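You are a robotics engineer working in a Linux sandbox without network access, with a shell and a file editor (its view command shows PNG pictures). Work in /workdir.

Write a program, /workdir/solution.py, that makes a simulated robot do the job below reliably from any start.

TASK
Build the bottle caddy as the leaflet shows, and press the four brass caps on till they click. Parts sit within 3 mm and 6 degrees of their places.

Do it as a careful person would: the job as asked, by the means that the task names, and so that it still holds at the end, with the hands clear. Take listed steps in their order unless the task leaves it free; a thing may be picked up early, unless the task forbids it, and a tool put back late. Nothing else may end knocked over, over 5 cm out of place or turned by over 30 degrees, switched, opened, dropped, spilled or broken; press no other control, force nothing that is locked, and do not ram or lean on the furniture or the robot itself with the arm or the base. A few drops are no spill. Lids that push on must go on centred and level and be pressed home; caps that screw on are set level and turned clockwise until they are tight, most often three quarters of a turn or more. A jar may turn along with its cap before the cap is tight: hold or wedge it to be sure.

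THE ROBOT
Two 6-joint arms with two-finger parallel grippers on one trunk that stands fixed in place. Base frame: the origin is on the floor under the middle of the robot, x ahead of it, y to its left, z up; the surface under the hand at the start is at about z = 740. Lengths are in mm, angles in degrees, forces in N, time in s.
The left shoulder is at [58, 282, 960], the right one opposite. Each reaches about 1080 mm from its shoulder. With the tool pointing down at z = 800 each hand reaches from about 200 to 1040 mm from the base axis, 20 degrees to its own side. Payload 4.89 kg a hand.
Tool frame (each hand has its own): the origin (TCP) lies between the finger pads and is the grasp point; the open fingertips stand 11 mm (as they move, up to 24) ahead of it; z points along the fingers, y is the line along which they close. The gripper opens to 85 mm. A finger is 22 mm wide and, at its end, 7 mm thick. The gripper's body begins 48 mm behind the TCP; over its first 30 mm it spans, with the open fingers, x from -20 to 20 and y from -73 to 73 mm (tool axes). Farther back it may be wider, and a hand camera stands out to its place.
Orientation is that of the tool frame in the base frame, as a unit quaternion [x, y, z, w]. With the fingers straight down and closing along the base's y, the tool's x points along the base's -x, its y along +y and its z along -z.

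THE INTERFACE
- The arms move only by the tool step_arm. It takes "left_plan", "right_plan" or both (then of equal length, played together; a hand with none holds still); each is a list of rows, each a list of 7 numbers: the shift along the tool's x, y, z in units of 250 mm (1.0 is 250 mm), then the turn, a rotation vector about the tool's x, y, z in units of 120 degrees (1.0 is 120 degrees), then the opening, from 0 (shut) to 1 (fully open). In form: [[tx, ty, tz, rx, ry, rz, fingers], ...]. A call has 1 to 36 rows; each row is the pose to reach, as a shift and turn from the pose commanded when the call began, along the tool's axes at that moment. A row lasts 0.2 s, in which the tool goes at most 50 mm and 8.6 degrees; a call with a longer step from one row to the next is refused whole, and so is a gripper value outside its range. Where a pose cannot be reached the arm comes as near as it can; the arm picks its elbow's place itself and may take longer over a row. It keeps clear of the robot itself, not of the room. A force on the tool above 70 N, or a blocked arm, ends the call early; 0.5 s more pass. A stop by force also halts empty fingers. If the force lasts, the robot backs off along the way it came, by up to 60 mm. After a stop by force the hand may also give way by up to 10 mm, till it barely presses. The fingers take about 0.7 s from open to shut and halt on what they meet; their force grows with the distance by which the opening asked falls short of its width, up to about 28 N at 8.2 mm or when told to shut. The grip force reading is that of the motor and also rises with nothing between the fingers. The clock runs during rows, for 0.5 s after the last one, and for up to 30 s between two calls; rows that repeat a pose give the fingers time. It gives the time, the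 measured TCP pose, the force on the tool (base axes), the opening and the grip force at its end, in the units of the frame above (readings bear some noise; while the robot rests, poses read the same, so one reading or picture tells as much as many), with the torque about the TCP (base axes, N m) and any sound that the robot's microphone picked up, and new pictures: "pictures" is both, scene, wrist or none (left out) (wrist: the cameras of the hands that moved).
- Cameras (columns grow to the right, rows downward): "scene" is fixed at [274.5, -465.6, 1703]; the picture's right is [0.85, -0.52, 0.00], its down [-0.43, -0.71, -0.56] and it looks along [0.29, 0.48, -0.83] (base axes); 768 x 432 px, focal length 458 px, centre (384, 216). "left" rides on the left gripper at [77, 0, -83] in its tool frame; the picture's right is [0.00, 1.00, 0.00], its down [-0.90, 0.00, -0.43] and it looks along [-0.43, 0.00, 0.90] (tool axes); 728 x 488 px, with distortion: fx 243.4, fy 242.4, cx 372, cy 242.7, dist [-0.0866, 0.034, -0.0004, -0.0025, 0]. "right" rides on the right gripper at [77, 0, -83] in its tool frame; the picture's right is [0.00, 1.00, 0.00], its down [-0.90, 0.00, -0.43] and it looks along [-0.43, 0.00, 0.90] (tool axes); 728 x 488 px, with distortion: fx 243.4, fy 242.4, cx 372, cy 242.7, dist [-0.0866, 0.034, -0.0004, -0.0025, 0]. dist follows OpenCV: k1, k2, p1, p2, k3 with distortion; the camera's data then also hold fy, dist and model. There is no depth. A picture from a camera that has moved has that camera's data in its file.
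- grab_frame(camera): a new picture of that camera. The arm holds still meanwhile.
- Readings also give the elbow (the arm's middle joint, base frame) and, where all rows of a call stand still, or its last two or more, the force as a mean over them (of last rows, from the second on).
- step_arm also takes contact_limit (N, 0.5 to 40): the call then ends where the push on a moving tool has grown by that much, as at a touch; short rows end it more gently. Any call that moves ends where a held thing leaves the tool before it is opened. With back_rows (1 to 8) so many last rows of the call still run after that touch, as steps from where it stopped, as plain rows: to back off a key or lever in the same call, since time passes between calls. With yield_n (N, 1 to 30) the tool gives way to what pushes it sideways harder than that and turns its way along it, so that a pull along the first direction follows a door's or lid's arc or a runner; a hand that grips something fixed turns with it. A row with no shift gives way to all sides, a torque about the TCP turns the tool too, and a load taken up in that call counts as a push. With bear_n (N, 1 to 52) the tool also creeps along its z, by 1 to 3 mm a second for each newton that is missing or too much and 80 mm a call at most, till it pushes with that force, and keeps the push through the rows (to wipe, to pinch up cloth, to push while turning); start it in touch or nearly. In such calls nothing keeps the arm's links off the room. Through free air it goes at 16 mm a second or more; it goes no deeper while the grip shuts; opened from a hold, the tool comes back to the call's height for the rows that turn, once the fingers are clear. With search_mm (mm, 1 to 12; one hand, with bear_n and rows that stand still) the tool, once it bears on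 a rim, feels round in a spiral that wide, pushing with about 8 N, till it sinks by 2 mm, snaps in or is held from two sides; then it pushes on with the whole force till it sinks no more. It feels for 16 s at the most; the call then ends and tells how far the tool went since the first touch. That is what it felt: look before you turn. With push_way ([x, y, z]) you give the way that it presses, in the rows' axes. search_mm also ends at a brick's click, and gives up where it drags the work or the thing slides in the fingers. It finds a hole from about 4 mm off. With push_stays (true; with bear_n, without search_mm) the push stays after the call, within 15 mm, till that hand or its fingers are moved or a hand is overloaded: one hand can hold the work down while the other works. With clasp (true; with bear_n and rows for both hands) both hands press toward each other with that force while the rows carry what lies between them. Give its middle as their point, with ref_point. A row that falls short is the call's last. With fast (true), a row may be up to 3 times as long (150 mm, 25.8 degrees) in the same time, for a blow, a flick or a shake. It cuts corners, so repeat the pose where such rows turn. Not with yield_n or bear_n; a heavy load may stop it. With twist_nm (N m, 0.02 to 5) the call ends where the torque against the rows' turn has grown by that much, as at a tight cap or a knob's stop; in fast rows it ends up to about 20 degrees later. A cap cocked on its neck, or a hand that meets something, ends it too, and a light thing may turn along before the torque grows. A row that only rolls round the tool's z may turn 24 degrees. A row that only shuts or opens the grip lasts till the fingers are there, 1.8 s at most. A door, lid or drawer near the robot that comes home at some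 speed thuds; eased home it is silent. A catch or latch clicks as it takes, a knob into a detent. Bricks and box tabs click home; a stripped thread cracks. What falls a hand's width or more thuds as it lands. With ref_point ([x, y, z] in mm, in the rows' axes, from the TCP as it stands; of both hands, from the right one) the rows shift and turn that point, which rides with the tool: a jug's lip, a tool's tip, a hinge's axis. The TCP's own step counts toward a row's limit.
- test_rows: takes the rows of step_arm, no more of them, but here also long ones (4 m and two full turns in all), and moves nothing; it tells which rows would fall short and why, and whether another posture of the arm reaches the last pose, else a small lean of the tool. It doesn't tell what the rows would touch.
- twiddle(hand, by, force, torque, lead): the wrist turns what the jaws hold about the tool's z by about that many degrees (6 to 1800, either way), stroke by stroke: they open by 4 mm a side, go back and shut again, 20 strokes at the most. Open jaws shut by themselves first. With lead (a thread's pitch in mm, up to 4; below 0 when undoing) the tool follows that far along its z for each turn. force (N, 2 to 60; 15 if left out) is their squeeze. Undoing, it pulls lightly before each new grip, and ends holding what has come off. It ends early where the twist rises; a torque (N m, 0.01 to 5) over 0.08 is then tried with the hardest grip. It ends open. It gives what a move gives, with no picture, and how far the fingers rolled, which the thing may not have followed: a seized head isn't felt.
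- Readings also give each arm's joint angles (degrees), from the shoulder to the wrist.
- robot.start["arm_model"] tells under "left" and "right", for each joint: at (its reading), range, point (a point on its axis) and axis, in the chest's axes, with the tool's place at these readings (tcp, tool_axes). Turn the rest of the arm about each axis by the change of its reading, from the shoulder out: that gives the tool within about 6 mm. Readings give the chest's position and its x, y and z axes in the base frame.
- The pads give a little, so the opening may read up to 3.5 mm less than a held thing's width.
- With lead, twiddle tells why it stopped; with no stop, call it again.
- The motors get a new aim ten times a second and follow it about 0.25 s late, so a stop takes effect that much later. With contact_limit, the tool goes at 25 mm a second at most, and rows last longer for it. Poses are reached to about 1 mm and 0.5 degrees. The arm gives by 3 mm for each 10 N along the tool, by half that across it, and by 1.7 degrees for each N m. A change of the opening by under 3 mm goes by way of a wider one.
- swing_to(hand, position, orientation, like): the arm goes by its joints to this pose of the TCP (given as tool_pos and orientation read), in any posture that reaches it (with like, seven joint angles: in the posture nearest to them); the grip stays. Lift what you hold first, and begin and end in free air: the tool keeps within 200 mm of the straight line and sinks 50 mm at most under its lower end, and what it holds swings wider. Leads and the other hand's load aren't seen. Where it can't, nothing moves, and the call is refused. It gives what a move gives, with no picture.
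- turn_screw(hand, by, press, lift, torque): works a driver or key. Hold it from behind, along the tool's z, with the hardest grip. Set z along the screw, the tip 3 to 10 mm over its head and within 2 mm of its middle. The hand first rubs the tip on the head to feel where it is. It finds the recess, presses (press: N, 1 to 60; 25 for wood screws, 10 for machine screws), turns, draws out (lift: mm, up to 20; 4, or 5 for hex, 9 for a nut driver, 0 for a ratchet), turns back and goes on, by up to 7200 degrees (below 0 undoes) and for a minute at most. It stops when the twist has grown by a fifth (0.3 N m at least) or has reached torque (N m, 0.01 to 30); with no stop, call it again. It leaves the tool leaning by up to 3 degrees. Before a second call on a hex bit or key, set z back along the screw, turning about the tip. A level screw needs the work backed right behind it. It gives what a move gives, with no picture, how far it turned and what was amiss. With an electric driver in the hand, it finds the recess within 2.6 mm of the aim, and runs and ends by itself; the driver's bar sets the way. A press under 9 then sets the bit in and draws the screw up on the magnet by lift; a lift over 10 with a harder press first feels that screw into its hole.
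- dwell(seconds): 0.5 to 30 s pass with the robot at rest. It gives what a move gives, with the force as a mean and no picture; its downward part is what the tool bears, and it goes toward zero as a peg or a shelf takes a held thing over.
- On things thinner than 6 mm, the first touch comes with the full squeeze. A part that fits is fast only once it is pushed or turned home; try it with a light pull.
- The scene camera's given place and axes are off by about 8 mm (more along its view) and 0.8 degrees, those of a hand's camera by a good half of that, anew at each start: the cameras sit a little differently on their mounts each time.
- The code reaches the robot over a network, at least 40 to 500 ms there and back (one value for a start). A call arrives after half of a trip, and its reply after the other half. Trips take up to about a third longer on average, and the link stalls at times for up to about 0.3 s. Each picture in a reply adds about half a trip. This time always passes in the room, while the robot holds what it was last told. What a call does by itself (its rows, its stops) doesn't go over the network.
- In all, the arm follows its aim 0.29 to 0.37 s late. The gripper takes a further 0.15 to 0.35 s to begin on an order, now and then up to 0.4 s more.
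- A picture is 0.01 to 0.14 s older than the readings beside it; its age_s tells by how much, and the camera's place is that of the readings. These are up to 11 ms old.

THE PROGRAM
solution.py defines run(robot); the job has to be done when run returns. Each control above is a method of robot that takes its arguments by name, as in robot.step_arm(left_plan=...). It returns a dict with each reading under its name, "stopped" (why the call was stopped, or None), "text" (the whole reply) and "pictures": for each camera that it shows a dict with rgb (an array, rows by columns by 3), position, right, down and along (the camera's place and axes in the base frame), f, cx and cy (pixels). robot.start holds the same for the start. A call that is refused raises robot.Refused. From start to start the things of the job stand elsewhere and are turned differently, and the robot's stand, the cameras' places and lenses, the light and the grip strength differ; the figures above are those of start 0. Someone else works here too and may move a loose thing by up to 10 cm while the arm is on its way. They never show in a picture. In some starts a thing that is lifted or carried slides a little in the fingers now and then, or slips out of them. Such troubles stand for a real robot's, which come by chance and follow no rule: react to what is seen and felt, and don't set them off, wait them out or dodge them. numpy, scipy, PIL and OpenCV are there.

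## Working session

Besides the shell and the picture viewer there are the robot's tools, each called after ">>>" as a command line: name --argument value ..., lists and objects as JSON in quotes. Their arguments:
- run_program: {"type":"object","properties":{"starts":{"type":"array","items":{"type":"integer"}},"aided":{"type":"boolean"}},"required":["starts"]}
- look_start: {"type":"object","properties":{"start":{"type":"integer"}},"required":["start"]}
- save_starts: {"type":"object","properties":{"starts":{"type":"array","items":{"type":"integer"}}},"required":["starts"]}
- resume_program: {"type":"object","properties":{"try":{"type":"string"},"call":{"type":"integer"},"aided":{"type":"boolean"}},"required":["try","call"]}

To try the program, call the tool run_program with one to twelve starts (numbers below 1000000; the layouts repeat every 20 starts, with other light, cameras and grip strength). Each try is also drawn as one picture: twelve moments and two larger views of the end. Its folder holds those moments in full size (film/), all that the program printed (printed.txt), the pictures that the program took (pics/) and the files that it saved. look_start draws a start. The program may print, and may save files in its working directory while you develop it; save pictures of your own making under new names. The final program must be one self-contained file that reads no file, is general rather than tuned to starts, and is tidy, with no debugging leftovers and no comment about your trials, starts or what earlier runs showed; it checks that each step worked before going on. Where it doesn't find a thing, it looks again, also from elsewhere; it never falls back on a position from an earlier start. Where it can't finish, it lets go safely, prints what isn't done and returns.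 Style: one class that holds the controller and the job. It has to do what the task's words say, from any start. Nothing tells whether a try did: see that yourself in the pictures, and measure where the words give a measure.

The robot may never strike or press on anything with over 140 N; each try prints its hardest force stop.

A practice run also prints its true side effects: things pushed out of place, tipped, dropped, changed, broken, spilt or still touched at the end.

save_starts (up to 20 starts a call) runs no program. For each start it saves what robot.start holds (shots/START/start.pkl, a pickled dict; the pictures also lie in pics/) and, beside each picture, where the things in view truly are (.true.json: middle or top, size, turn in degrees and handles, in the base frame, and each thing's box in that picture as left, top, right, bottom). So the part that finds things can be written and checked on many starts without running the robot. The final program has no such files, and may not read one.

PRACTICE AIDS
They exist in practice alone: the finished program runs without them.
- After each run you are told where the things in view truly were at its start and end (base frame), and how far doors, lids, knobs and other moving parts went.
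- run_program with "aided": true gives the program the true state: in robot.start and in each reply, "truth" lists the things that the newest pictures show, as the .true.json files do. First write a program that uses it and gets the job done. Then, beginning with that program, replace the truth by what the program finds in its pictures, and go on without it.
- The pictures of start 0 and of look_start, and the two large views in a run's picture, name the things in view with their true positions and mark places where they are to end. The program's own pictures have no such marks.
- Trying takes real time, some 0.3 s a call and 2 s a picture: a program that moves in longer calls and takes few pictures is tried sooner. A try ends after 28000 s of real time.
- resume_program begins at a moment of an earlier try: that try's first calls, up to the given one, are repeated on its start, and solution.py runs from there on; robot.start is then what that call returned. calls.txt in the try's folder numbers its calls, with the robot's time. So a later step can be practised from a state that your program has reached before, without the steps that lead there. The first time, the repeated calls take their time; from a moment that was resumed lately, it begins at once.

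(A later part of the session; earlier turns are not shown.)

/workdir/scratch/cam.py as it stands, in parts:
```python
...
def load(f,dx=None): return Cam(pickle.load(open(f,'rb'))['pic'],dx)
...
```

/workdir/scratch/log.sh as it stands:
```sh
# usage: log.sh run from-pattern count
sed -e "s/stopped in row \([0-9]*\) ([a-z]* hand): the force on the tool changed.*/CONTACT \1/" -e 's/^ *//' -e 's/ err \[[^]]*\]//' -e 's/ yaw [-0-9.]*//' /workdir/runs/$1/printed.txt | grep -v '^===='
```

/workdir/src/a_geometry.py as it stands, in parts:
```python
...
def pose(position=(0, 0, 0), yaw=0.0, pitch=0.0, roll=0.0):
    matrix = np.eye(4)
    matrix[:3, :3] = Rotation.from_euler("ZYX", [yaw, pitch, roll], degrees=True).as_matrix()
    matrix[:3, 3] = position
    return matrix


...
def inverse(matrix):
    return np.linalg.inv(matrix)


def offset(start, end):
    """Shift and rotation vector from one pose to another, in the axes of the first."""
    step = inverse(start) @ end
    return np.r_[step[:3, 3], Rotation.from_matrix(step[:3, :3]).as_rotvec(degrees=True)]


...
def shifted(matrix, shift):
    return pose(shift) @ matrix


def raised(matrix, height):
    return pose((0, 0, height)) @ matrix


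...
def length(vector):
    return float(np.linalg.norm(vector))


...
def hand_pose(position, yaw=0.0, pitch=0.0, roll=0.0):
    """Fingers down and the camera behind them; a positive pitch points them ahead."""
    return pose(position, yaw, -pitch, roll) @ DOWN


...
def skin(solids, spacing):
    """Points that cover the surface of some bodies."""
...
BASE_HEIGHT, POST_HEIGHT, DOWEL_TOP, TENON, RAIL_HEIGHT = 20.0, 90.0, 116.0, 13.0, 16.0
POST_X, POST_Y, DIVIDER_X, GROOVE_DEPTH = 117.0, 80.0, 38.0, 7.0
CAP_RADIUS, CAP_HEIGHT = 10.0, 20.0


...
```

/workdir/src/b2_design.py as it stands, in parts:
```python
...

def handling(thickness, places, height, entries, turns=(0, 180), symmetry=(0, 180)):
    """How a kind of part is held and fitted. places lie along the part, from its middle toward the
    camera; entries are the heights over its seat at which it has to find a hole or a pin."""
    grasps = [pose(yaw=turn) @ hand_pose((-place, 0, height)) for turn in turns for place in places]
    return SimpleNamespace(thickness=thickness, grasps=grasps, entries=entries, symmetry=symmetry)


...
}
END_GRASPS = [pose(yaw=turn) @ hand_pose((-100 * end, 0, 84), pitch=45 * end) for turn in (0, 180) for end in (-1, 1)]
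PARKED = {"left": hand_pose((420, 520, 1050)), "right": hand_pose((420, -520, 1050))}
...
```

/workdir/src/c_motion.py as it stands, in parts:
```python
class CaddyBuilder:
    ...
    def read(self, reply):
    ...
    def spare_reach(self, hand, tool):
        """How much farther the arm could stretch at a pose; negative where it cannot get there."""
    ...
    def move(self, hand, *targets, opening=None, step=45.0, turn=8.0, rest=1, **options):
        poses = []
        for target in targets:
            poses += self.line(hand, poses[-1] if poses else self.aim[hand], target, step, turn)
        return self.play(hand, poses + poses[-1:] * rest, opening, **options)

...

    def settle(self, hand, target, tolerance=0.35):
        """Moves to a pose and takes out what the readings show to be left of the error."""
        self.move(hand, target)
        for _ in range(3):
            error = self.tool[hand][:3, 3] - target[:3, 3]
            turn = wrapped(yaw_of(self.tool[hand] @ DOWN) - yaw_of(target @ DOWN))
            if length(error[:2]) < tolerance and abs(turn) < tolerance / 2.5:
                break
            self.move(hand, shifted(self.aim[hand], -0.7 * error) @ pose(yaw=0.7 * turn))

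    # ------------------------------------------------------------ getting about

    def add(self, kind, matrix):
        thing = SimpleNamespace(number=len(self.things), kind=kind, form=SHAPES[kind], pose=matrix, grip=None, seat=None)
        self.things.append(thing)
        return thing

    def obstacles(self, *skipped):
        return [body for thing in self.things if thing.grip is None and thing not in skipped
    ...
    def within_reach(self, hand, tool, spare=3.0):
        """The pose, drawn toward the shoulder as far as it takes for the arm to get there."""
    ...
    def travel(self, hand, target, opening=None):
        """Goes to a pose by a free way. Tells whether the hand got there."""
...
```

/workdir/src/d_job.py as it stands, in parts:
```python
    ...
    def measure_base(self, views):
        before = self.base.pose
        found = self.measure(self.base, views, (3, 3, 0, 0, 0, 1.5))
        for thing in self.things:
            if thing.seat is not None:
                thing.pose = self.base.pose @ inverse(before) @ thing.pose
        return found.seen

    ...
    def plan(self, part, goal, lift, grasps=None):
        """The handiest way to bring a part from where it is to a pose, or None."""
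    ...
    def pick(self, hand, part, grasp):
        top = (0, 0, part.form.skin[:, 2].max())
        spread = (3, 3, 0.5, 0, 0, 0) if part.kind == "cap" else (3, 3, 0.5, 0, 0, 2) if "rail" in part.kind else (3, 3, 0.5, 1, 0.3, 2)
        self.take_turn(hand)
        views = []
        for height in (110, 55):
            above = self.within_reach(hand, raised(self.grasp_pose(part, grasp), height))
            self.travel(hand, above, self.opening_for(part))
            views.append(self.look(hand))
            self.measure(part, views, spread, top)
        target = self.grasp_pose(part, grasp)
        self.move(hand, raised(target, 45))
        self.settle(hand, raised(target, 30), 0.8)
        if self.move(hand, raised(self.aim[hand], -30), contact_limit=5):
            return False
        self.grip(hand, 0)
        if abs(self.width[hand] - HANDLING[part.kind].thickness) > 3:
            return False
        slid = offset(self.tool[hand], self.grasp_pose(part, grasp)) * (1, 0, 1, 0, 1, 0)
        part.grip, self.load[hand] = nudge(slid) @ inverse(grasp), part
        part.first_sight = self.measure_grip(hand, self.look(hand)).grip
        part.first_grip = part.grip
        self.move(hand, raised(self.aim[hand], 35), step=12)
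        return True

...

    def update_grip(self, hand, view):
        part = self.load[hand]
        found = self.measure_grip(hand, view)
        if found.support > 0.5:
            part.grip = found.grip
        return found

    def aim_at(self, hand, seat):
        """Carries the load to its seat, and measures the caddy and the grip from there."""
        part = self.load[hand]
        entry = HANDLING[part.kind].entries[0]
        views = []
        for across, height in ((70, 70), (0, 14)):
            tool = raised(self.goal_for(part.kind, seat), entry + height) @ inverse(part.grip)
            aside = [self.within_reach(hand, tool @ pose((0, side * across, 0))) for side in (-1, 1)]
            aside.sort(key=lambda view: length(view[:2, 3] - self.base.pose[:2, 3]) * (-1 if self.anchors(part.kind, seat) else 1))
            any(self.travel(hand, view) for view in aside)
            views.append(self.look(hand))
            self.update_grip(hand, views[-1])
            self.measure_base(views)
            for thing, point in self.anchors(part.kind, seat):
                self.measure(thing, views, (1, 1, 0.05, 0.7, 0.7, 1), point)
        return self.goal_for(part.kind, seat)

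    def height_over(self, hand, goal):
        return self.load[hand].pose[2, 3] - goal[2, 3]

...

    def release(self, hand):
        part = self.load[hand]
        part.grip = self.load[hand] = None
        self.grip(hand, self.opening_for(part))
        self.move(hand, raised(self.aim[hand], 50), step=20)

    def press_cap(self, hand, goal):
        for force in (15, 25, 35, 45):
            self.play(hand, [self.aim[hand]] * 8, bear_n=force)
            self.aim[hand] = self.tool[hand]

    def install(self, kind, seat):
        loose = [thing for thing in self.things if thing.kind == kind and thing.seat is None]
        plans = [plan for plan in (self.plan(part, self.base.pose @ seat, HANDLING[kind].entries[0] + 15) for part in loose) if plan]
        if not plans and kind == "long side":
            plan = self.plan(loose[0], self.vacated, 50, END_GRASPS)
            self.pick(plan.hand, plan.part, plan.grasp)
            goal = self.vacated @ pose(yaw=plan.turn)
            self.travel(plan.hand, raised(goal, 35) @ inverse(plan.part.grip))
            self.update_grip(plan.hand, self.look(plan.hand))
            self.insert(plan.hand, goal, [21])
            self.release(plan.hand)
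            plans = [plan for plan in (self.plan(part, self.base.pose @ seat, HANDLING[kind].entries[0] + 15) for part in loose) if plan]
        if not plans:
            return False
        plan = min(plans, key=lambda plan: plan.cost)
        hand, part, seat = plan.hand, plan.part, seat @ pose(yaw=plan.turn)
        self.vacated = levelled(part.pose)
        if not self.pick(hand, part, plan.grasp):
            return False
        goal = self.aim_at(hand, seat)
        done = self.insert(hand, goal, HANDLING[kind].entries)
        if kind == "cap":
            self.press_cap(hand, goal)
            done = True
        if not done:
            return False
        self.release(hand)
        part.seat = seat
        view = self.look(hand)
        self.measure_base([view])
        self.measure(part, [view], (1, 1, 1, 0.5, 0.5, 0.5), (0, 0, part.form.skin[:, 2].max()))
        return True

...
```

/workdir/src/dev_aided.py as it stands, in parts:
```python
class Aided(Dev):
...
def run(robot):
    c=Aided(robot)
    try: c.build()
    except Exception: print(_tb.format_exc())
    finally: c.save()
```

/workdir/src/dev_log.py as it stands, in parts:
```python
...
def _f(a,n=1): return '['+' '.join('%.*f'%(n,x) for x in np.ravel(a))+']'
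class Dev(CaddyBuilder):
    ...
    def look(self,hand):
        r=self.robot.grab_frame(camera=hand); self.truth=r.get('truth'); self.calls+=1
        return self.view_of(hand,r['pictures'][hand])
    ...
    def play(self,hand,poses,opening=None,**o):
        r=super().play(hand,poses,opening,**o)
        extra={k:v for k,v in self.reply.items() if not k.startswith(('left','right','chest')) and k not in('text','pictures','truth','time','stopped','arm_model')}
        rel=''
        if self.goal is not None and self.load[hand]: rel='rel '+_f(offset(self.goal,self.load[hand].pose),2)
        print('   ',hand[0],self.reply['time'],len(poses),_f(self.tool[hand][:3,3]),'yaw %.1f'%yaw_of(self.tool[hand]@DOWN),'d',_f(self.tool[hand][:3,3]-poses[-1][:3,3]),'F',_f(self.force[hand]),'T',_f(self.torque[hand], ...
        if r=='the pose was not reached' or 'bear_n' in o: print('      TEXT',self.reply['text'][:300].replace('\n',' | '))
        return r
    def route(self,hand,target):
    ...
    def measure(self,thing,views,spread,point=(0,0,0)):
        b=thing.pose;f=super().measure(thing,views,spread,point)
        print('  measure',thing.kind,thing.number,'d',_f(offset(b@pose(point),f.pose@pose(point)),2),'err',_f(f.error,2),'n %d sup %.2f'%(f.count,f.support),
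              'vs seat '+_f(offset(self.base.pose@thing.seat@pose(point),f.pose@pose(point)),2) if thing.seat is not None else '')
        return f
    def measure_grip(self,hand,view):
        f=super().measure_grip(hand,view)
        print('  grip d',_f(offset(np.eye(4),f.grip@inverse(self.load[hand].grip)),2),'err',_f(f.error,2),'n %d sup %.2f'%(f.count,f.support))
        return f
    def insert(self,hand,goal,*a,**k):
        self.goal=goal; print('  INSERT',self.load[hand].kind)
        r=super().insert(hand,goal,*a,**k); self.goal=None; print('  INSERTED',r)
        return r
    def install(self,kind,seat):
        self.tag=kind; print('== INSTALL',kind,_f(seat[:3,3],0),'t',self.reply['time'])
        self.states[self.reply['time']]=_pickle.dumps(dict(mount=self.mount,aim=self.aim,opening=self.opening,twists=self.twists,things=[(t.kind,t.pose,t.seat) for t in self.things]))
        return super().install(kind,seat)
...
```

```bash
cd /workdir/scratch && for s in 0 2 15 4; do echo S$s; sh log.sh 006_start$s | awk '/^== INSTALL/{printf "\n%s %s: ",$3,$4} /^truth of load/{printf "%s%s,%s t%s ", $7,"",$9,$11} /^grip d/{printf "g(%s,%s,%s s%s) | ",$3,$5,$7,$12}' | tr -d '[]' | cut -c1-230 | grep -v '^$' | head -$([ $s = 2 ] && echo 20 || echo 7); done
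```

```text
S0
divider 38: -0.3,-0.8 t0 g(0.63,1.35,-1.64 s1.00) | -0.8,-0.5 t0 g(0.16,2.05,-1.53 s0.62) | 0.3,-2.1 t1 g(-0.16,0.79,-1.18 s0.98) | 
divider -38: -0.7,-0.8 t0 g(-0.69,1.95,-1.95 s1.00) | -0.6,-0.7 t0 g(-0.80,2.10,-1.94 s1.00) | 1.2,-2.2 t2 g(-0.03,0.57,-0.03 s1.00) | 
post 117: -0.4,-0.6 t0 g(-0.66,0.51,-0.21 s0.79) | 0.0,-0.2 t0 g(-1.05,0.36,-0.10 s0.89) | 1.1,-0.1 t0 g(0.20,-0.05,-0.08 s0.90) | 
post 117: -0.2,-0.5 t1 g(-0.60,-0.10,0.16 s0.60) | -0.6,-0.6 t0 g(0.24,-0.44,-0.60 s0.70) | -0.5,0.3 t1 g(-0.38,0.23,0.23 s0.72) | 
post -117: -0.3,-0.8 t0 g(-1.32,1.27,0.38 s0.88) | 0.4,-0.6 t0 g(-0.35,0.03,-0.75 s0.81) | 1.1,-0.6 t1 g(-0.01,0.39,0.51 s0.89) | 
post -117: -0.4,0.5 t0 g(-0.35,-0.14,-0.29 s0.89) | -0.4,-0.6 t0 g(-1.30,0.22,0.30 s0.91) | 0.8,-0.9 t0 g(-0.36,0.46,0.19 s0.91) | 1.0,-0.9 t0 g(0.00,0.03,0.21 s0.85) | 
long side: -0.4,0.5 t0 g(-0.21,-0.18,0.21 s0.67) | -0.2,-0.2 t0 g(-0.20,-0.07,0.15 s0.81) | 0.4,0.8 t0 g(-0.06,-0.12,0.28 s0.81) | 
S2
divider 38: -0.4,-0.8 t1 g(-0.28,2.17,-0.51 s1.00) | -0.4,0.3 t0 g(0.69,1.42,-0.71 s0.77) | -0.6,-1.1 t1 g(-0.87,0.96,-0.25 s0.84) | 
divider -38: -0.7,-0.8 t0 g(-0.54,0.62,0.10 s0.82) | -0.9,-0.6 t0 g(-0.14,-0.35,0.33 s0.69) | -0.6,-0.2 t0 g(-0.26,1.23,-0.73 s0.83) | 
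post 117: -0.5,-0.7 t0 g(1.17,-1.39,-0.93 s0.83) | -0.4,3.9 t0 g(0.61,3.13,-0.40 s0.83) | -1.2,1.0 t1 g(-1.15,0.89,0.50 s0.91) | 
post 117: -0.1,-0.7 t0 g(-1.04,0.51,0.35 s0.84) | -0.2,-0.4 t0 g(-0.56,0.32,-0.47 s0.84) | 0.5,-0.7 t1 g(-0.38,0.24,0.68 s0.91) | 
post -117: -0.3,-0.6 t1 g(0.41,-0.07,-0.29 s0.90) | -0.7,-0.5 t0 g(-0.13,0.10,-0.19 s0.88) | -0.1,0.3 t0 g(0.09,-0.27,-0.00 s0.85) | 
post -117: -0.7,-0.5 t0 g(-0.02,0.23,-0.44 s0.85) | -0.8,0.3 t0 g(-1.22,1.03,0.14 s0.91) | 0.6,-0.7 t0 g(-0.27,0.20,-0.02 s0.89) | 
long side: -0.5,0.4 t0 g(0.14,-0.13,-1.06 s0.89) | -0.8,-0.2 t0 g(-0.33,0.07,-0.76 s0.87) | 0.6,-0.2 t0 g(0.70,0.95,-0.66 s0.84) | 
long side: -0.4,0.3 t0 g(0.71,-0.70,0.28 s0.67) | 0.1,0.2 t0 g(0.14,-0.12,-0.20 s0.69) | -1.0,0.8 t0 g(0.03,0.12,-0.96 s0.92) | -0.7,1.0 t0 g(0.01,0.28,-0.52 s0.90) | 0.3,0.6 t1 g(0.13,0.39,-0.39 s0.84) | 
short side: -0.7,-0.6 t1 g(-0.54,-0.11,0.09 s0.49) | -0.8,0.4 t0 g(-0.39,-0.49,-0.02 s0.82) | -0.1,0.3 t0 g(0.10,0.25,0.43 s0.79) | 
short side: -0.7,0.6 t0 g(-0.56,-0.29,0.10 s0.75) | -0.1,-0.2 t0 g(-0.51,0.64,0.01 s0.82) | -0.4,-0.4 t0 g(-0.28,-0.21,0.93 s0.61) | 
handle 0: 0.2,-0.4 t0 g(-0.35,1.39,-1.36 s0.91) | 0.9,-0.5 t0 g(-0.30,-0.46,0.45 s0.99) | 0.5,0.3 t1 g(-0.06,0.22,0.04 s0.98) | 0.2,-0.2 t0 g(-0.11,0.71,0.08 s0.98) | 
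long rail: 0.3,-0.8 t0 g(0.35,-0.20,-1.91 s0.81) | -0.1,-1.1 t0 g(0.18,-0.81,-1.00 s0.92) | 0.1,0.5 t1 g(-0.04,0.27,-0.35 s0.88) | 
long rail: -0.2,-0.9 t0 g(0.31,0.11,-0.15 s0.64) | 0.0,-1.1 t0 g(0.14,0.03,-0.34 s0.84) | 0.7,-0.4 t0 g(0.01,0.00,-0.24 s0.95) | 
short rail: -0.2,-0.7 t0 g(-0.55,1.65,0.15 s0.86) | 0.3,-0.6 t0 g(-0.32,0.60,-0.21 s0.90) | 0.2,-1.0 t0 g(-0.09,0.55,-0.30 s0.75) | 
short rail: -0.2,-0.7 t0 g(-0.03,-0.11,-0.33 s0.62) | 0.5,-0.6 t0 g(-0.04,-0.48,-0.61 s0.71) | -0.1,-0.1 t1 g(0.47,0.92,-0.50 s0.81) | 
S15
divider 38: -1.1,-0.6 t0 g(-1.00,1.87,-0.19 s0.73) | -1.3,-0.8 t0 g(-1.00,-0.28,-0.02 s0.70) | -0.1,-0.2 t0 g(0.00,-0.48,0.01 s0.93) | 
divider -38: -0.7,-0.8 t0 g(-0.35,1.75,-0.27 s0.65) | -0.4,-0.3 t0 g(-0.45,-0.23,0.29 s0.88) | 0.3,-0.3 t0 g(-0.38,-0.32,-0.26 s0.53) | 
post 117: 0.0,-0.7 t0 g(-0.18,0.11,0.47 s0.76) | 0.1,0.2 t0 g(-0.65,0.30,0.04 s0.95) | 0.7,-0.9 t0 g(-0.02,0.00,0.05 s0.96) | 
post 117: -0.1,-0.6 t0 g(-0.28,0.20,0.27 s0.76) | 0.3,0.4 t0 g(-1.29,0.74,0.16 s0.92) | 0.5,-0.6 t0 g(-0.35,0.24,0.19 s0.89) | 
post -117: -0.1,-0.6 t0 g(0.08,-0.49,-0.07 s0.73) | -0.4,-0.2 t0 g(0.02,-0.52,-0.40 s0.88) | -1.0,0.7 t1 g(-0.31,0.42,0.18 s0.93) | 
post -117: -0.5,-0.6 t1 g(-0.94,0.10,0.06 s0.66) | -0.9,0.2 t0 g(-1.02,0.06,-0.03 s0.76) | -0.1,-0.4 t0 g(-0.13,0.29,0.13 s0.78) | 
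long side: -0.6,0.6 t0 g(-0.16,-0.98,-0.17 s0.79) | 0.0,-0.1 t0 g(-0.47,-1.59,1.23 s0.92) | -1.0,1.7 t1 g(0.02,-0.97,0.64 s0.85) | 
S4
divider -38: -0.5,-0.7 t0 g(-0.32,1.84,-1.63 s1.00) | -0.1,-0.0 t0 g(0.47,1.19,-0.62 s0.83) | -0.7,-0.9 t0 g(-0.35,0.75,-0.04 s0.98) | 
```

```bash
cd /workdir/scratch && cat > t8.py <<'EOF'
import re,numpy as np,glob
np.set_printoptions(precision=2,suppress=True,linewidth=200)
for run in sorted(glob.glob('../runs/006*')):
    R=[]
    for l in open(run+'/printed.txt'):
        m=re.match(r'\s+([lr]) ([\d.]+) (\d+) \[([^]]*)\] yaw (\S+) d \[([^]]*)\] F \[([^]]*)\]',l)
        if m and 'stopped' not in l:
            R.append((m[1],*map(float,m[4].split()),*map(float,m[6].split()),*map(float,m[7].split())))
    for h,sy in (('l',420),('r',-420)):
        A=np.array([r[1:] for r in R if r[0]==h]); A=A[np.linalg.norm(A[:,6:],axis=1)<1.8]
        u=A[:,:2]-(60,sy);u/=np.linalg.norm(u,axis=1)[:,None]
        D=np.c_[(A[:,3:5]*u).sum(1),A[:,4]*u[:,0]-A[:,3]*u[:,1],A[:,5]]
        aim=A[:,:3]-A[:,3:6];st=np.diff(aim,axis=0);small=(np.linalg.norm(st,axis=1)<10)&(abs(st[:,2])>2)
        down=(st[:,2]<-2)&(np.linalg.norm(st[:,:2],axis=1)<5); up=(st[:,2]>2)&(np.linalg.norm(st[:,:2],axis=1)<5)
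        print(run[-8:],h,len(D),'mean',D.mean(0),'sd',D.std(0),'corr',np.array([np.corrcoef(D[1:,k][small],D[:-1,k][small])[0,1] for k in range(3)]) if small.sum()>5 else '','down',D[1:][down].mean(0) if down.any() else '','up',D[1:][up].mean(0) if up.any() else '')
EOF
python3 t8.py
```

```text
6_start0 l 106 mean [ 0.02 -0.31 -0.01] sd [0.64 0.68 0.93] corr [-0.05 -0.06  0.07] down [ 0.04 -0.14 -0.02] up [ 0.02 -0.74 -0.56]
6_start0 r 55 mean [-0.15 -0.33  0.22] sd [0.81 0.76 0.77] corr [ 0.87 -0.62  0.24] down [ 0.08 -0.38  0.51] up [ 0.05 -0.04 -0.12]
_start15 l 106 mean [ 0.37 -0.25 -0.18] sd [0.71 0.68 0.78] corr [0.28 0.3  0.24] down [ 0.6  -0.13  0.12] up [ 0.26 -0.2  -0.4 ]
_start15 r 56 mean [-0.59  0.13  0.36] sd [0.67 0.87 0.81] corr  down [-0.36  0.07  0.57] up [-0.45 -0.02  0.7 ]
6_start2 l 196 mean [-0.05  0.19 -0.02] sd [0.81 0.73 0.83] corr [0.55 0.57 0.78] down [-0.12  0.16  0.1 ] up [-0.    0.31 -0.2 ]
6_start2 r 133 mean [ 0.26  0.13 -0.06] sd [0.76 0.7  0.78] corr [ 0.76  0.55 -0.67] down [ 0.16  0.17 -0.1 ] up [ 0.35  0.18 -0.01]
6_start4 l 30 mean [ 0.35 -0.3   0.26] sd [0.81 0.75 0.53] corr  down [ 0.5  -0.91  0.55] up [ 0.7   0.11 -0.2 ]
6_start4 r 15 mean [ 0.06 -0.14  0.45] sd [0.84 1.45 1.2 ] corr  down  up 
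```

```bash
cd /workdir && python3 - <<'EOF'
s=open('src/b2_design.py').read()
a=s.index('def handling'); b=s.index('END_GRASPS')
s=s[:a]+'''def handling(thickness, place, height, entry, turns=(0, 180), symmetry=(0, 180)):
    """How a kind of part is held and fitted. place lies along the part, from its middle toward the
    camera; entry is the height over its seat at which it meets its hole, groove or pin."""
    grasps = [pose(yaw=turn) @ hand_pose((-place, 0, height)) for turn in turns]
    return SimpleNamespace(thickness=thickness, grasps=grasps, entry=entry, symmetry=symmetry)


AROUND = tuple(range(0, 360, 30))
HANDLING = {
    "divider": handling(6, 0, 79, GROOVE_DEPTH),
    "post": handling(24, 0, 80, TENON, turns=(0, 90, 180, 270), symmetry=[0]),
    "long side": handling(6, 10, 84, POST_HEIGHT),
    "short side": handling(6, 0, 84, POST_HEIGHT),
    "handle": handling(9, 0, 192, 89),
    "long rail": handling(24, 15, 26.5, DOWEL_TOP - POST_HEIGHT),
    "short rail": handling(24, 32, 26.5, DOWEL_TOP - POST_HEIGHT - 8),
    "cap": handling(20, 0, 26.5, DOWEL_TOP - POST_HEIGHT - RAIL_HEIGHT, turns=AROUND, symmetry=AROUND),
}
'''+s[b:]
open('src/b2_design.py','w').write(s)
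s=open('src/a_geometry.py').read()
s=s.replace("117.0, 80.0, 38.0, 7.0","117.0, 80.0, 38.0, 6.5").replace("10.0, 20.0\n","10.0, 19.0\n")
open('src/a_geometry.py','w').write(s)
s=open('src/c_motion.py').read()
a=s.index('    def settle'); b=s.index('    # ------------------------------------------------------------ getting about')
s=s[:a]+'''    def settle(self, hand, target):
        """Moves to a pose. The arm's error changes from spot to spot, so only half of it is taken out."""
        self.move(hand, target)
        error = self.tool[hand][:3, 3] - target[:3, 3]
        if length(error[:2]) > 0.8:
            self.move(hand, shifted(self.aim[hand], -0.5 * error))

'''+s[b:]
open('src/c_motion.py','w').write(s)
s=open('src/d_job.py').read()
s=s.replace(".entries[0]",".entry").replace("self.settle(hand, raised(target, 30), 0.8)","self.settle(hand, raised(target, 30))")
s=s.replace('''        self.move(hand, raised(target, 45))
''','')
a=s.index('    def update_grip'); b=s.index('    def aim_at')
s=s[:a]+'''    def update_grip(self, hand, view):
        """Compares the load with how it looked when it was gripped, and follows it if it has slid."""
        part = self.load[hand]
        found = self.measure_grip(hand, view)
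        grip = found.grip @ inverse(part.first_sight) @ part.first_grip
        change = offset(np.eye(4), grip @ inverse(part.grip))
        if found.support > 0.5 and max(abs(change[0]) / 1.5, abs(change[2]) / 2.5, abs(change[4]) / 1.5) > 1:
            part.grip = grip
            part.pose = self.tool[hand] @ grip
            return True
        return False

'''+s[b:]
a=s.index('    def insert'); b=s.index('    def release')
s=s[:a]+'''    def lower(self, hand, goal, height, speed):
        """Lowers the load toward a height over its seat, as far as it goes without a push."""
        drop = self.height_over(hand, goal) - height
        return drop > 0 and self.move(hand, raised(self.aim[hand], -drop), step=speed / 5, contact_limit=4)

    def wiggle(self, hand, radius):
        """Presses lightly and goes round in a small spiral. Returns the push that is left."""
        centre = raised(self.aim[hand], min(0, self.tool[hand][2, 3] - 2 - self.aim[hand][2, 3]))
        angles = np.linspace(0, 4 * np.pi, 12)
        spiral = [shifted(centre, radius * np.sqrt(a / angles[-1]) * np.array([np.cos(a), np.sin(a), 0])) for a in angles]
        self.play(hand, spiral + [centre] * 3)
        return self.force[hand][2]

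    def slide_in(self, hand, goal, entry):
        """Lowers the load until it rests on its seat, or on a rim that wiggling does not clear."""
        self.play(hand, [self.aim[hand]] * 3)
        free = self.force[hand][2]
        for _ in range(6):
            if not self.lower(hand, goal, entry - 5, 6) and not self.lower(hand, goal, 3, 12):
                self.lower(hand, goal, -4, 6)
            if all(self.wiggle(hand, radius) - free > 1.5 for radius in ((0.5,) if self.height_over(hand, goal) < 2 else (1.2, 2.2))):
                break
        return self.height_over(hand, goal) < 3

    def insert(self, hand, goal, entry):
        """Brings the load down onto its seat; where it meets a rim, it is lifted and tried a little aside."""
        part = self.load[hand]
        height = entry
        for along, across in ((0, 0), (0, 0), (0, 1), (0, -1), (1.2, 0), (-1.2, 0)):
            self.settle(hand, raised(goal @ pose((along, across, 0)), height + 3) @ inverse(part.grip))
            if self.slide_in(hand, goal, height):
                return True
            height = self.height_over(hand, goal)
            self.move(hand, raised(self.aim[hand], 6))
            self.update_grip(hand, self.look(hand))
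        return False

'''+s[b:]
s=s.replace("self.insert(plan.hand, goal, [21])","self.insert(plan.hand, goal, 21)")
s=s.replace('''        done = self.insert(hand, goal, HANDLING[kind].entries)
        if kind == "cap":
            self.press_cap(hand, goal)
            done = True
        if not done:
''','''        done = self.press_cap(hand, goal) if kind == "cap" else self.insert(hand, goal, HANDLING[kind].entry)
        if not done:
''')
s=s.replace('''        for force in (15, 25, 35, 45):
            self.play(hand, [self.aim[hand]] * 8, bear_n=force)
            self.aim[hand] = self.tool[hand]
''','''        self.goal = goal
        self.settle(hand, raised(goal, 13) @ inverse(self.load[hand].grip))
        self.slide_in(hand, goal, 10)
        for force in (10, 15, 20, 25, 30, 40, 50):
            self.play(hand, [self.aim[hand]] * 6, bear_n=force)
            self.aim[hand] = self.tool[hand]
        return True
''')
s=s.replace('''        view = self.look(hand)
        self.measure_base([view])
        self.measure(part, [view], (1, 1, 1, 0.5, 0.5, 0.5), (0, 0, part.form.skin[:, 2].max()))
''','''        aside = [self.within_reach(hand, self.aim[hand] @ pose((0, side * 90, -30))) for side in (-1, 1)]
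        aside.sort(key=lambda view: -self.spare_reach(hand, view))
        any(self.travel(hand, view) for view in aside)
        view = self.look(hand)
        self.measure_base([view])
        self.measure(part, [view], (1.5, 1.5, 1.5, 1, 1, 0.7), (0, 0, part.form.skin[:, 2].max()))
''')
open('src/d_job.py','w').write(s)
s=open('src/dev_log.py').read()
s=s.replace("dict(mount=self.mount,","dict(shoulder=self.shoulder,vacated=getattr(self,'vacated',None),mount=self.mount,")
s=s.replace("if not k.startswith(('left','right','chest'))","if not k.startswith(('left','right','chest','stopped'))")
s=s.replace("""        if r=='the pose was not reached' or 'bear_n' in o: print('      TEXT',self.reply['text'][:300].replace('\\n',' | '))""","""        if r=='the pose was not reached': print('      TEXT',self.reply['text'][:300].replace('\\n',' | '))""")
s=s.replace("rel,r or '',","rel,('CONTACT' if r and 'as much as was asked' in r else r) or '',")
s=s.replace("    def insert(self,","""    def update_grip(self,hand,view):
        b=self.load[hand].grip; r=super().update_grip(hand,view)
        if r: print('  SLID',_f(offset(np.eye(4),self.load[hand].grip@inverse(b)),2))
        return r
    def insert(self,""")
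s+='''    def restore(self,blob):
        st=_pickle.loads(blob)
        for k in ('mount','aim','opening','twists','vacated'):
            if k in st: setattr(self,k,st[k])
        for kind,p,seat in st['things']: self.add(kind,p).seat=seat
        self.base=[t for t in self.things if t.kind=='base'][0]
        self.survey=lambda:None; self.find_all=lambda v:None; self.calibrate_cameras=lambda:None
        inst=self.install
        self.install=lambda kind,seat: any(t.kind==kind and t.seat is not None and length(t.seat[:3,3]-seat[:3,3])<2 for t in self.things) or inst(kind,seat)
'''
open('src/dev_log.py','w').write(s)
s=open('src/dev_aided.py').read()
s=s.replace('''    c=Aided(robot)
''','''    if 'STATE' in globals():
        import base64,zlib
        robot.start=dict(robot.start); robot.start.update(robot.dwell(seconds=0.5)); robot.start.setdefault('arm_model',{h:{'point':[[60,s*420,0]]} for h,s in (('left',1),('right',-1))})
    c=Aided(robot)
    if 'STATE' in globals(): c.restore(zlib.decompress(base64.b64decode(STATE)))
''')
open('src/dev_aided.py','w').write(s)
open('scratch/resume.py','w').write('''import sys,pickle,base64,zlib
run,t=sys.argv[1],float(sys.argv[2])
st=pickle.load(open(f'/workdir/runs/{run}/states.pkl','rb')); k=max(x for x in st if x<=t+0.05)
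open('/workdir/solution.py','a').write('\\nSTATE=%r\\n'%base64.b64encode(zlib.compress(st[k])))
L=[l.split() for l in open(f'/workdir/runs/{run}/calls.txt') if l.split()[0].isdigit()]
print(k,[l for l in L if abs(float(l[1])-k)<1.2])
''')
EOF
sh build.sh dev_log.py dev_aided.py; python3 scratch/resume.py 006_start2 730; python3 -c "
import pickle; s=pickle.load(open('shots/2/start.pkl','rb')); print(s['arm_model']['left']['point'][0], s['arm_model']['right']['point'][0], s['chest position'])"
```

```text
704.1 [['476', '704.1', 's', 'step_arm'], ['477', '704.2', 's', 'grab_frame']]
[60.0, 420.0, 0.0] [60.0, -420.0, 0.0] [0.0, 0.1, 960.0]
```

>>> resume_program --try "006_start2" --call 476 --aided true

```text
start 2: the program ran to its end; ended at 1027 s after 185 calls; force stops 0; side effects: none; picture: runs/007_start2/film.png
truly, at the start (base frame, mm): caddy base middle [516.0, 94.0, 750.0], turned 84.0 degrees; corner post middle [470.0, -100.0, 811.0], turned 90.0 degrees; corner post middle [530.0, -100.0, 811.0], turned 90.0 degrees; corner post middle [590.0, -100.0, 811.0], turned 90.0 degrees; corner post middle [650.0, -100.0, 811.0], turned 90.0 degrees; slotted divider middle [560.0, 295.0, 789.0], turned 0.0 degrees; short side middle [560.0, 369.0, 794.0], turned 0.0 degrees; long side middle [560.0, 443.0, 794.0], turned 0.0 degrees; slotted divider middle [560.0, 332.0, 789.0], turned 0.0 degrees; short side middle [560.0, 406.0, 794.0], turned 0.0 degrees; long side middle [560.0, 480.0, 794.0], turned 0.0 degrees; handle board middle [560.0, 517.0, 850.0], turned 0.0 degrees; long rail middle [555.0, -288.0, 748.0], turned 1.0 degrees; short rail middle [492.0, -160.0, 748.0], turned 1.0 degrees; long rail middle [691.0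, -345.0, 748.0], turned 179.0 degrees; short rail middle [602.0, -222.0, 748.0], turned -7.0 degrees
truly, at the end (base frame, mm): caddy base middle [516.0, 94.0, 750.0], turned 84.0 degrees; corner post middle [424.0, -15.0, 812.0], turned -6.0 degrees; corner post middle [584.0, -31.0, 811.0], turned 84.0 degrees; corner post middle [608.0, 201.0, 811.0], turned 174.0 degrees; corner post middle [449.0, 218.0, 812.0], turned -95.0 degrees; slotted divider middle [520.0, 132.0, 792.0], turned -6.0 degrees; short side middle [528.0, 210.0, 804.0], turned -6.0 degrees; long side middle [596.0, 85.0, 804.0], turned -96.0 degrees; slotted divider middle [513.0, 55.0, 792.0], turned -6.0 degrees; short side middle [504.0, -23.0, 804.0], turned -6.0 degrees; long side middle [437.0, 102.0, 804.0], turned -96.0 degrees; handle board middle [516.0, 94.0, 860.0], turned -96.0 degrees; long rail middle [596.0, 86.0, 858.0], turned 84.0 degrees; short rail middle [504.0, -23.0, 858.0], turned -6.0 degrees; long rail middle [436.0, 102.0, 858.0], turned -96.0 degrees; short rail middle [528.0, 210.0, 858.0], turned -6.0 degrees
==========================================================================================================================================================================================================================================================================================================================================================================================================================================================================================================================================================================================================================================================================================================================================================================================================================================================================================================================================================================================================================================================================================================================================================================================================================================================================================================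=========================================================================================================================================================================================================================================================================================================================================================================================================================================================================================================================================================================================================================================================================================================================================================================================================================================================================================================================================================================================================================================================================================================================================================================================================================================================================================
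```

```bash
cd /workdir/scratch && sh log.sh 007_start2 | sed -n '/INSERT short/,$p' | head -75 | cut -c1-260
```

```text
INSERT short rail
r 726.9 2 [470.8 -18.9 897.3] d [-0.1 0.5 0.6] F [0.5 0.4 -0.1] T [0.04 -0.03 0.00] w 23.7 rel [-0.15 0.60 21.65 0.25 -0.10 -0.04]   
r 728.3 3 [470.8 -18.9 897.2] d [-0.1 0.5 0.5] F [-0.1 -0.1 -0.5] T [0.03 -0.01 -0.01] w 23.7 rel [-0.15 0.60 21.55 0.25 -0.10 -0.04]   
r 730.8 9 [471.2 -18.6 887.7] d [0.3 0.8 -0.5] F [-0.8 0.4 -0.3] T [-0.01 0.03 0.00] w 23.7 rel [0.21 0.94 12.05 0.25 -0.10 -0.04]   {'contact_limit': 4}
r 732.2 5 [471.8 -19.1 883.8] d [0.9 0.3 4.7] F [0.4 -0.6 0.0] T [-0.01 0.02 -0.01] w 23.7 rel [0.86 0.51 8.15 0.25 -0.10 -0.04] CONTACT  {'contact_limit': 4}
r 736.0 15 [471.6 -19.1 883.7] d [-0.2 0.0 1.9] F [-1.1 -0.2 5.0] T [0.03 0.02 0.05] w 23.7 rel [0.66 0.55 8.05 0.25 -0.10 0.09]   
r 739.8 15 [471.4 -18.9 883.1] d [-0.4 0.2 1.4] F [0.7 -0.6 4.2] T [0.06 0.16 0.02] w 23.7 rel [0.34 0.71 7.31 0.35 0.13 -0.04]   
r 740.9 2 [470.8 -20.1 887.1] d [-1.0 -1.0 -0.6] F [-0.2 -0.4 -0.1] T [-0.01 0.04 -0.02] w 23.7 rel [-0.02 -0.60 11.45 0.25 -0.10 -0.04]   
view 5 right
truth of load in tool axes [0.3 0.6 -0.2] tilt 1 own tilt 0.3
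grip d [-0.80 0.18 0.24 -0.04 -0.95 0.10] n 63 sup 0.82
r 742.2 2 [471.0 -19.7 886.0] d [0.1 -0.3 -0.0] F [0.2 -0.1 0.0] T [0.02 -0.01 0.01] w 23.7 rel [0.04 -0.45 10.23 -0.34 0.10 -0.04]   
r 743.6 3 [471.0 -19.6 886.1] d [0.1 -0.2 0.1] F [0.1 0.0 -0.6] T [-0.03 0.01 0.00] w 23.7 rel [0.03 -0.35 10.33 -0.34 0.10 -0.04]   
r 745.3 8 [470.4 -19.4 883.3] d [-0.5 0.0 5.3] F [-0.1 0.0 -0.5] T [-0.01 0.06 -0.03] w 23.7 rel [-0.59 -0.21 7.53 -0.34 0.10 -0.04] CONTACT  {'contact_limit': 4}
r 749.1 15 [470.4 -19.2 883.1] d [0.0 0.2 1.8] F [0.8 -0.8 4.6] T [-0.01 0.17 0.03] w 23.7 rel [-0.72 0.03 7.20 -0.24 0.33 -0.04]   
r 752.8 15 [470.6 -19.3 882.9] d [0.2 0.1 1.8] F [0.0 -0.5 3.2] T [0.05 0.12 0.00] w 23.7 rel [-0.45 -0.10 7.07 -0.34 0.21 -0.04]   
r 754.0 2 [470.0 -19.0 887.5] d [-0.4 0.4 0.4] F [1.2 0.0 0.0] T [-0.01 0.05 0.02] w 23.7 rel [-1.03 0.14 11.73 -0.34 0.10 -0.04]   
view 6 right
truth of load in tool axes [0.3 -0.4 0.1] tilt 1 own tilt 0.4
grip d [-0.35 0.19 0.14 -0.04 -0.49 0.12] n 63 sup 0.81
r 755.3 2 [469.9 -19.1 886.6] d [-1.2 -0.7 0.8] F [-0.1 0.3 -1.2] T [-0.02 -0.01 0.01] w 23.7 rel [-1.03 0.30 10.95 0.25 -0.10 -0.04]   
r 756.5 2 [471.3 -18.8 885.4] d [-0.3 -0.7 0.0] F [-0.5 0.8 -0.9] T [0.02 0.00 -0.03] w 23.7 rel [0.33 0.75 9.75 0.25 -0.10 -0.04]   
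r 757.8 3 [471.3 -18.8 885.5] d [-0.3 -0.7 0.1] F [0.0 0.0 -0.7] T [-0.01 0.01 -0.03] w 23.7 rel [0.33 0.75 9.85 0.25 -0.10 -0.04]   
r 759.6 8 [471.3 -18.7 882.8] d [-0.3 -0.6 5.2] F [0.3 0.7 0.4] T [0.00 0.01 -0.01] w 23.7 rel [0.27 0.79 7.09 0.13 0.01 -0.04] CONTACT  {'contact_limit': 4}
r 763.3 15 [471.9 -17.2 882.6] d [0.6 1.5 1.8] F [-0.1 -1.8 3.2] T [0.04 0.16 0.08] w 23.7 rel [0.65 2.47 6.82 0.23 0.13 0.09]   
r 767.1 15 [471.4 -18.4 882.2] d [0.1 0.3 1.6] F [0.3 -1.5 4.6] T [0.06 0.15 0.03] w 23.7 rel [0.28 1.22 6.42 0.23 0.13 0.09]   
r 768.2 2 [471.4 -18.5 885.9] d [0.1 0.2 -0.7] F [0.5 0.2 0.4] T [-0.01 0.03 0.02] w 23.7 rel [0.40 1.06 10.25 0.25 -0.10 -0.04]   
view 7 right
truth of load in tool axes [-0.2 0.0 0.6] tilt 2 own tilt 0.3
grip d [-0.86 0.16 -0.12 -0.03 0.36 0.10] n 80 sup 0.79
r 769.5 2 [471.3 -20.7 884.9] d [0.5 -0.3 -0.2] F [0.2 -0.1 -1.0] T [-0.02 0.04 0.02] w 23.7 rel [0.54 -1.07 9.25 0.25 -0.10 0.09]   
r 770.9 3 [471.3 -20.7 884.9] d [0.5 -0.3 -0.2] F [-0.2 0.5 -0.5] T [0.03 0.03 0.01] w 23.7 rel [0.54 -1.07 9.25 0.25 -0.10 0.09]   
r 772.8 8 [470.6 -20.0 882.0] d [-0.2 0.4 4.7] F [1.3 0.2 -0.7] T [0.03 0.04 0.01] w 23.7 rel [-0.28 -0.52 6.28 0.24 0.01 -0.04] CONTACT  {'contact_limit': 4}
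r 776.6 15 [471.3 -19.9 881.7] d [0.7 0.1 1.7] F [-0.3 -0.3 2.8] T [0.02 0.14 0.04] w 23.7 rel [0.35 -0.40 5.92 0.12 0.12 -0.04]   
r 780.3 15 [471.5 -19.7 881.5] d [0.9 0.3 1.8] F [-0.4 -1.5 5.3] T [-0.06 0.13 0.02] w 23.7 rel [0.58 -0.18 5.79 0.13 0.01 -0.04]   
r 781.5 2 [470.9 -20.2 886.2] d [0.3 -0.2 0.5] F [0.8 0.0 -1.1] T [0.04 0.02 0.01] w 23.7 rel [0.09 -0.69 10.55 0.25 -0.10 -0.04]   
view 8 right
truth of load in tool axes [-0.7 -0.2 0.9] tilt 3 own tilt 0.3
grip d [-1.08 0.18 -0.17 -0.03 0.93 0.13] n 80 sup 0.84
SLID [-0.52 -0.00 -0.48 -0.00 1.89 0.03]
r 782.8 2 [471.8 -19.9 884.6] d [0.2 -0.4 0.6] F [0.0 0.2 -0.4] T [0.01 0.01 0.01] w 23.7 rel [1.49 -0.45 9.49 -0.22 -0.19 0.05]   
r 784.2 3 [471.8 -19.6 884.6] d [0.2 -0.1 0.6] F [-0.2 0.0 -0.4] T [0.01 -0.04 -0.01] w 23.7 rel [1.46 -0.16 9.49 -0.22 -0.19 0.05]   
r 786.8 9 [472.9 -19.5 876.6] d [1.3 -0.0 1.3] F [-0.8 0.5 2.0] T [-0.02 -0.08 0.00] w 23.7 rel [2.64 0.01 1.63 -0.20 -0.42 -0.06]   {'contact_limit': 4}
r 788.1 6 [472.7 -19.2 875.8] d [1.1 0.3 6.1] F [-0.5 0.9 1.3] T [0.01 -0.12 -0.02] w 23.7 rel [2.41 0.28 0.83 -0.20 -0.42 -0.06] CONTACT  {'contact_limit': 4}
r 791.9 15 [472.5 -19.2 875.5] d [-0.2 0.0 1.7] F [-1.5 -0.7 4.7] T [-0.02 -0.14 -0.03] w 23.7 rel [2.27 0.26 0.59 -0.20 -0.53 -0.06]   
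INSERTED True
r 793.8 2 [472.4 -19.2 875.5] d [-0.3 0.0 1.7] F [-0.1 0.0 0.2] T [0.00 -0.03 0.02] w 37.9    
r 795.4 4 [472.0 -19.4 923.4] d [-0.7 -0.2 -0.4] F [-0.8 -0.3 -0.6] T [0.01 0.00 0.01] w 37.9    
r 798.4 11 [481.5 69.8 951.4] d [0.2 -0.7 -2.0] F [0.1 -0.5 0.3] T [0.01 0.00 0.01] w 37.9    
view 9 right
measure base 0 d [0.22 -0.69 0.00 -0.00 0.00 0.19] n 214 sup 0.71 
measure short rail 13 d [-2.26 -0.52 -0.92 -0.57 -0.24 0.19] n 129 sup 0.81 vs seat [-0.11 -0.61 -0.35 -0.77 -0.76 -0.40]
== INSTALL cap [117 -80 106] t 798.4
r 804.6 22 [422.0 -519.6 1050.4] d [2.0 0.4 0.4] F [-0.4 -0.7 0.1] T [0.01 -0.02 0.02] w 37.9    
l 810.0 23 [358.0 -93.8 875.8] d [-2.0 0.2 -0.7] F [-0.6 -0.3 0.7] T [0.02 0.00 0.00] w 37.7    
l 811.8 2 [358.1 -93.5 875.8] d [-1.9 0.5 -0.7] F [-0.2 0.1 -0.1] T [-0.01 0.00 0.00] w 51.7    
view 10 left
measure cap 21 d [5.10 -6.35 0.11 -0.00 -0.00 -0.00] n 53 sup 0.88 
l 813.4 3 [364.6 -99.8 820.4] d [-0.5 0.6 -1.2] F [-0.1 -0.3 -0.4] T [0.03 0.02 -0.04] w 35.7    
view 11 left
measure cap 21 d [0.12 0.38 -0.03 0.00 0.00 0.00] n 110 sup 0.87 
l 814.8 2 [364.8 -99.4 795.9] d [-0.4 0.6 -0.7] F [-0.1 0.3 -0.4] T [-0.01 0.01 0.00] w 35.7    
l 816.9 2 [366.2 -99.5 766.3] d [1.0 0.5 -0.3] F [-0.4 -0.5 -0.2] T [0.02 0.01 -0.04] w 35.7    {'contact_limit': 5}
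l 818.7 2 [366.2 -99.5 766.4] d [1.0 0.5 -0.2] F [-0.1 -0.3 -0.0] T [0.02 0.03 -0.01] w 19.3    
view 12 left
grip d [0.03 0.02 -0.04 -0.00 0.04 0.00] n 30 sup 0.88
l 820.4 4 [364.9 -100.1 799.9] d [-0.3 -0.1 -1.7] F [0.4 -0.6 -0.1] T [-0.03 0.01 0.01] w 19.3    
l 825.9 23 [613.7 272.1 970.0] d [-0.2 -1.3 -1.6] F [-0.4 0.1 -0.1] T [-0.01 -0.03 0.00] w 19.3    
view 13 left
grip d [-0.06 0.02 0.03 -0.01 -0.07 0.00] n 28 sup 0.63
measure base 0 d [-1.04 1.32 0.00 0.00 -0.00 -0.90] n 33 sup 0.59 
measure post 3 d [0.15 -0.03 -0.00 0.17 -0.18 0.42] n 62 sup 0.82 vs seat [-0.02 -1.15 0.14 -0.21 0.24 -0.41]
l 828.1 6 [606.7 202.3 913.9] d [-0.6 0.8 -1.7] F [-0.1 -0.1 -0.8] T [0.01 0.02 0.04] w 19.3    
view 14 left
grip d [-0.33 0.02 0.32 -0.00 -0.26 0.00] n 30 sup 0.78
```

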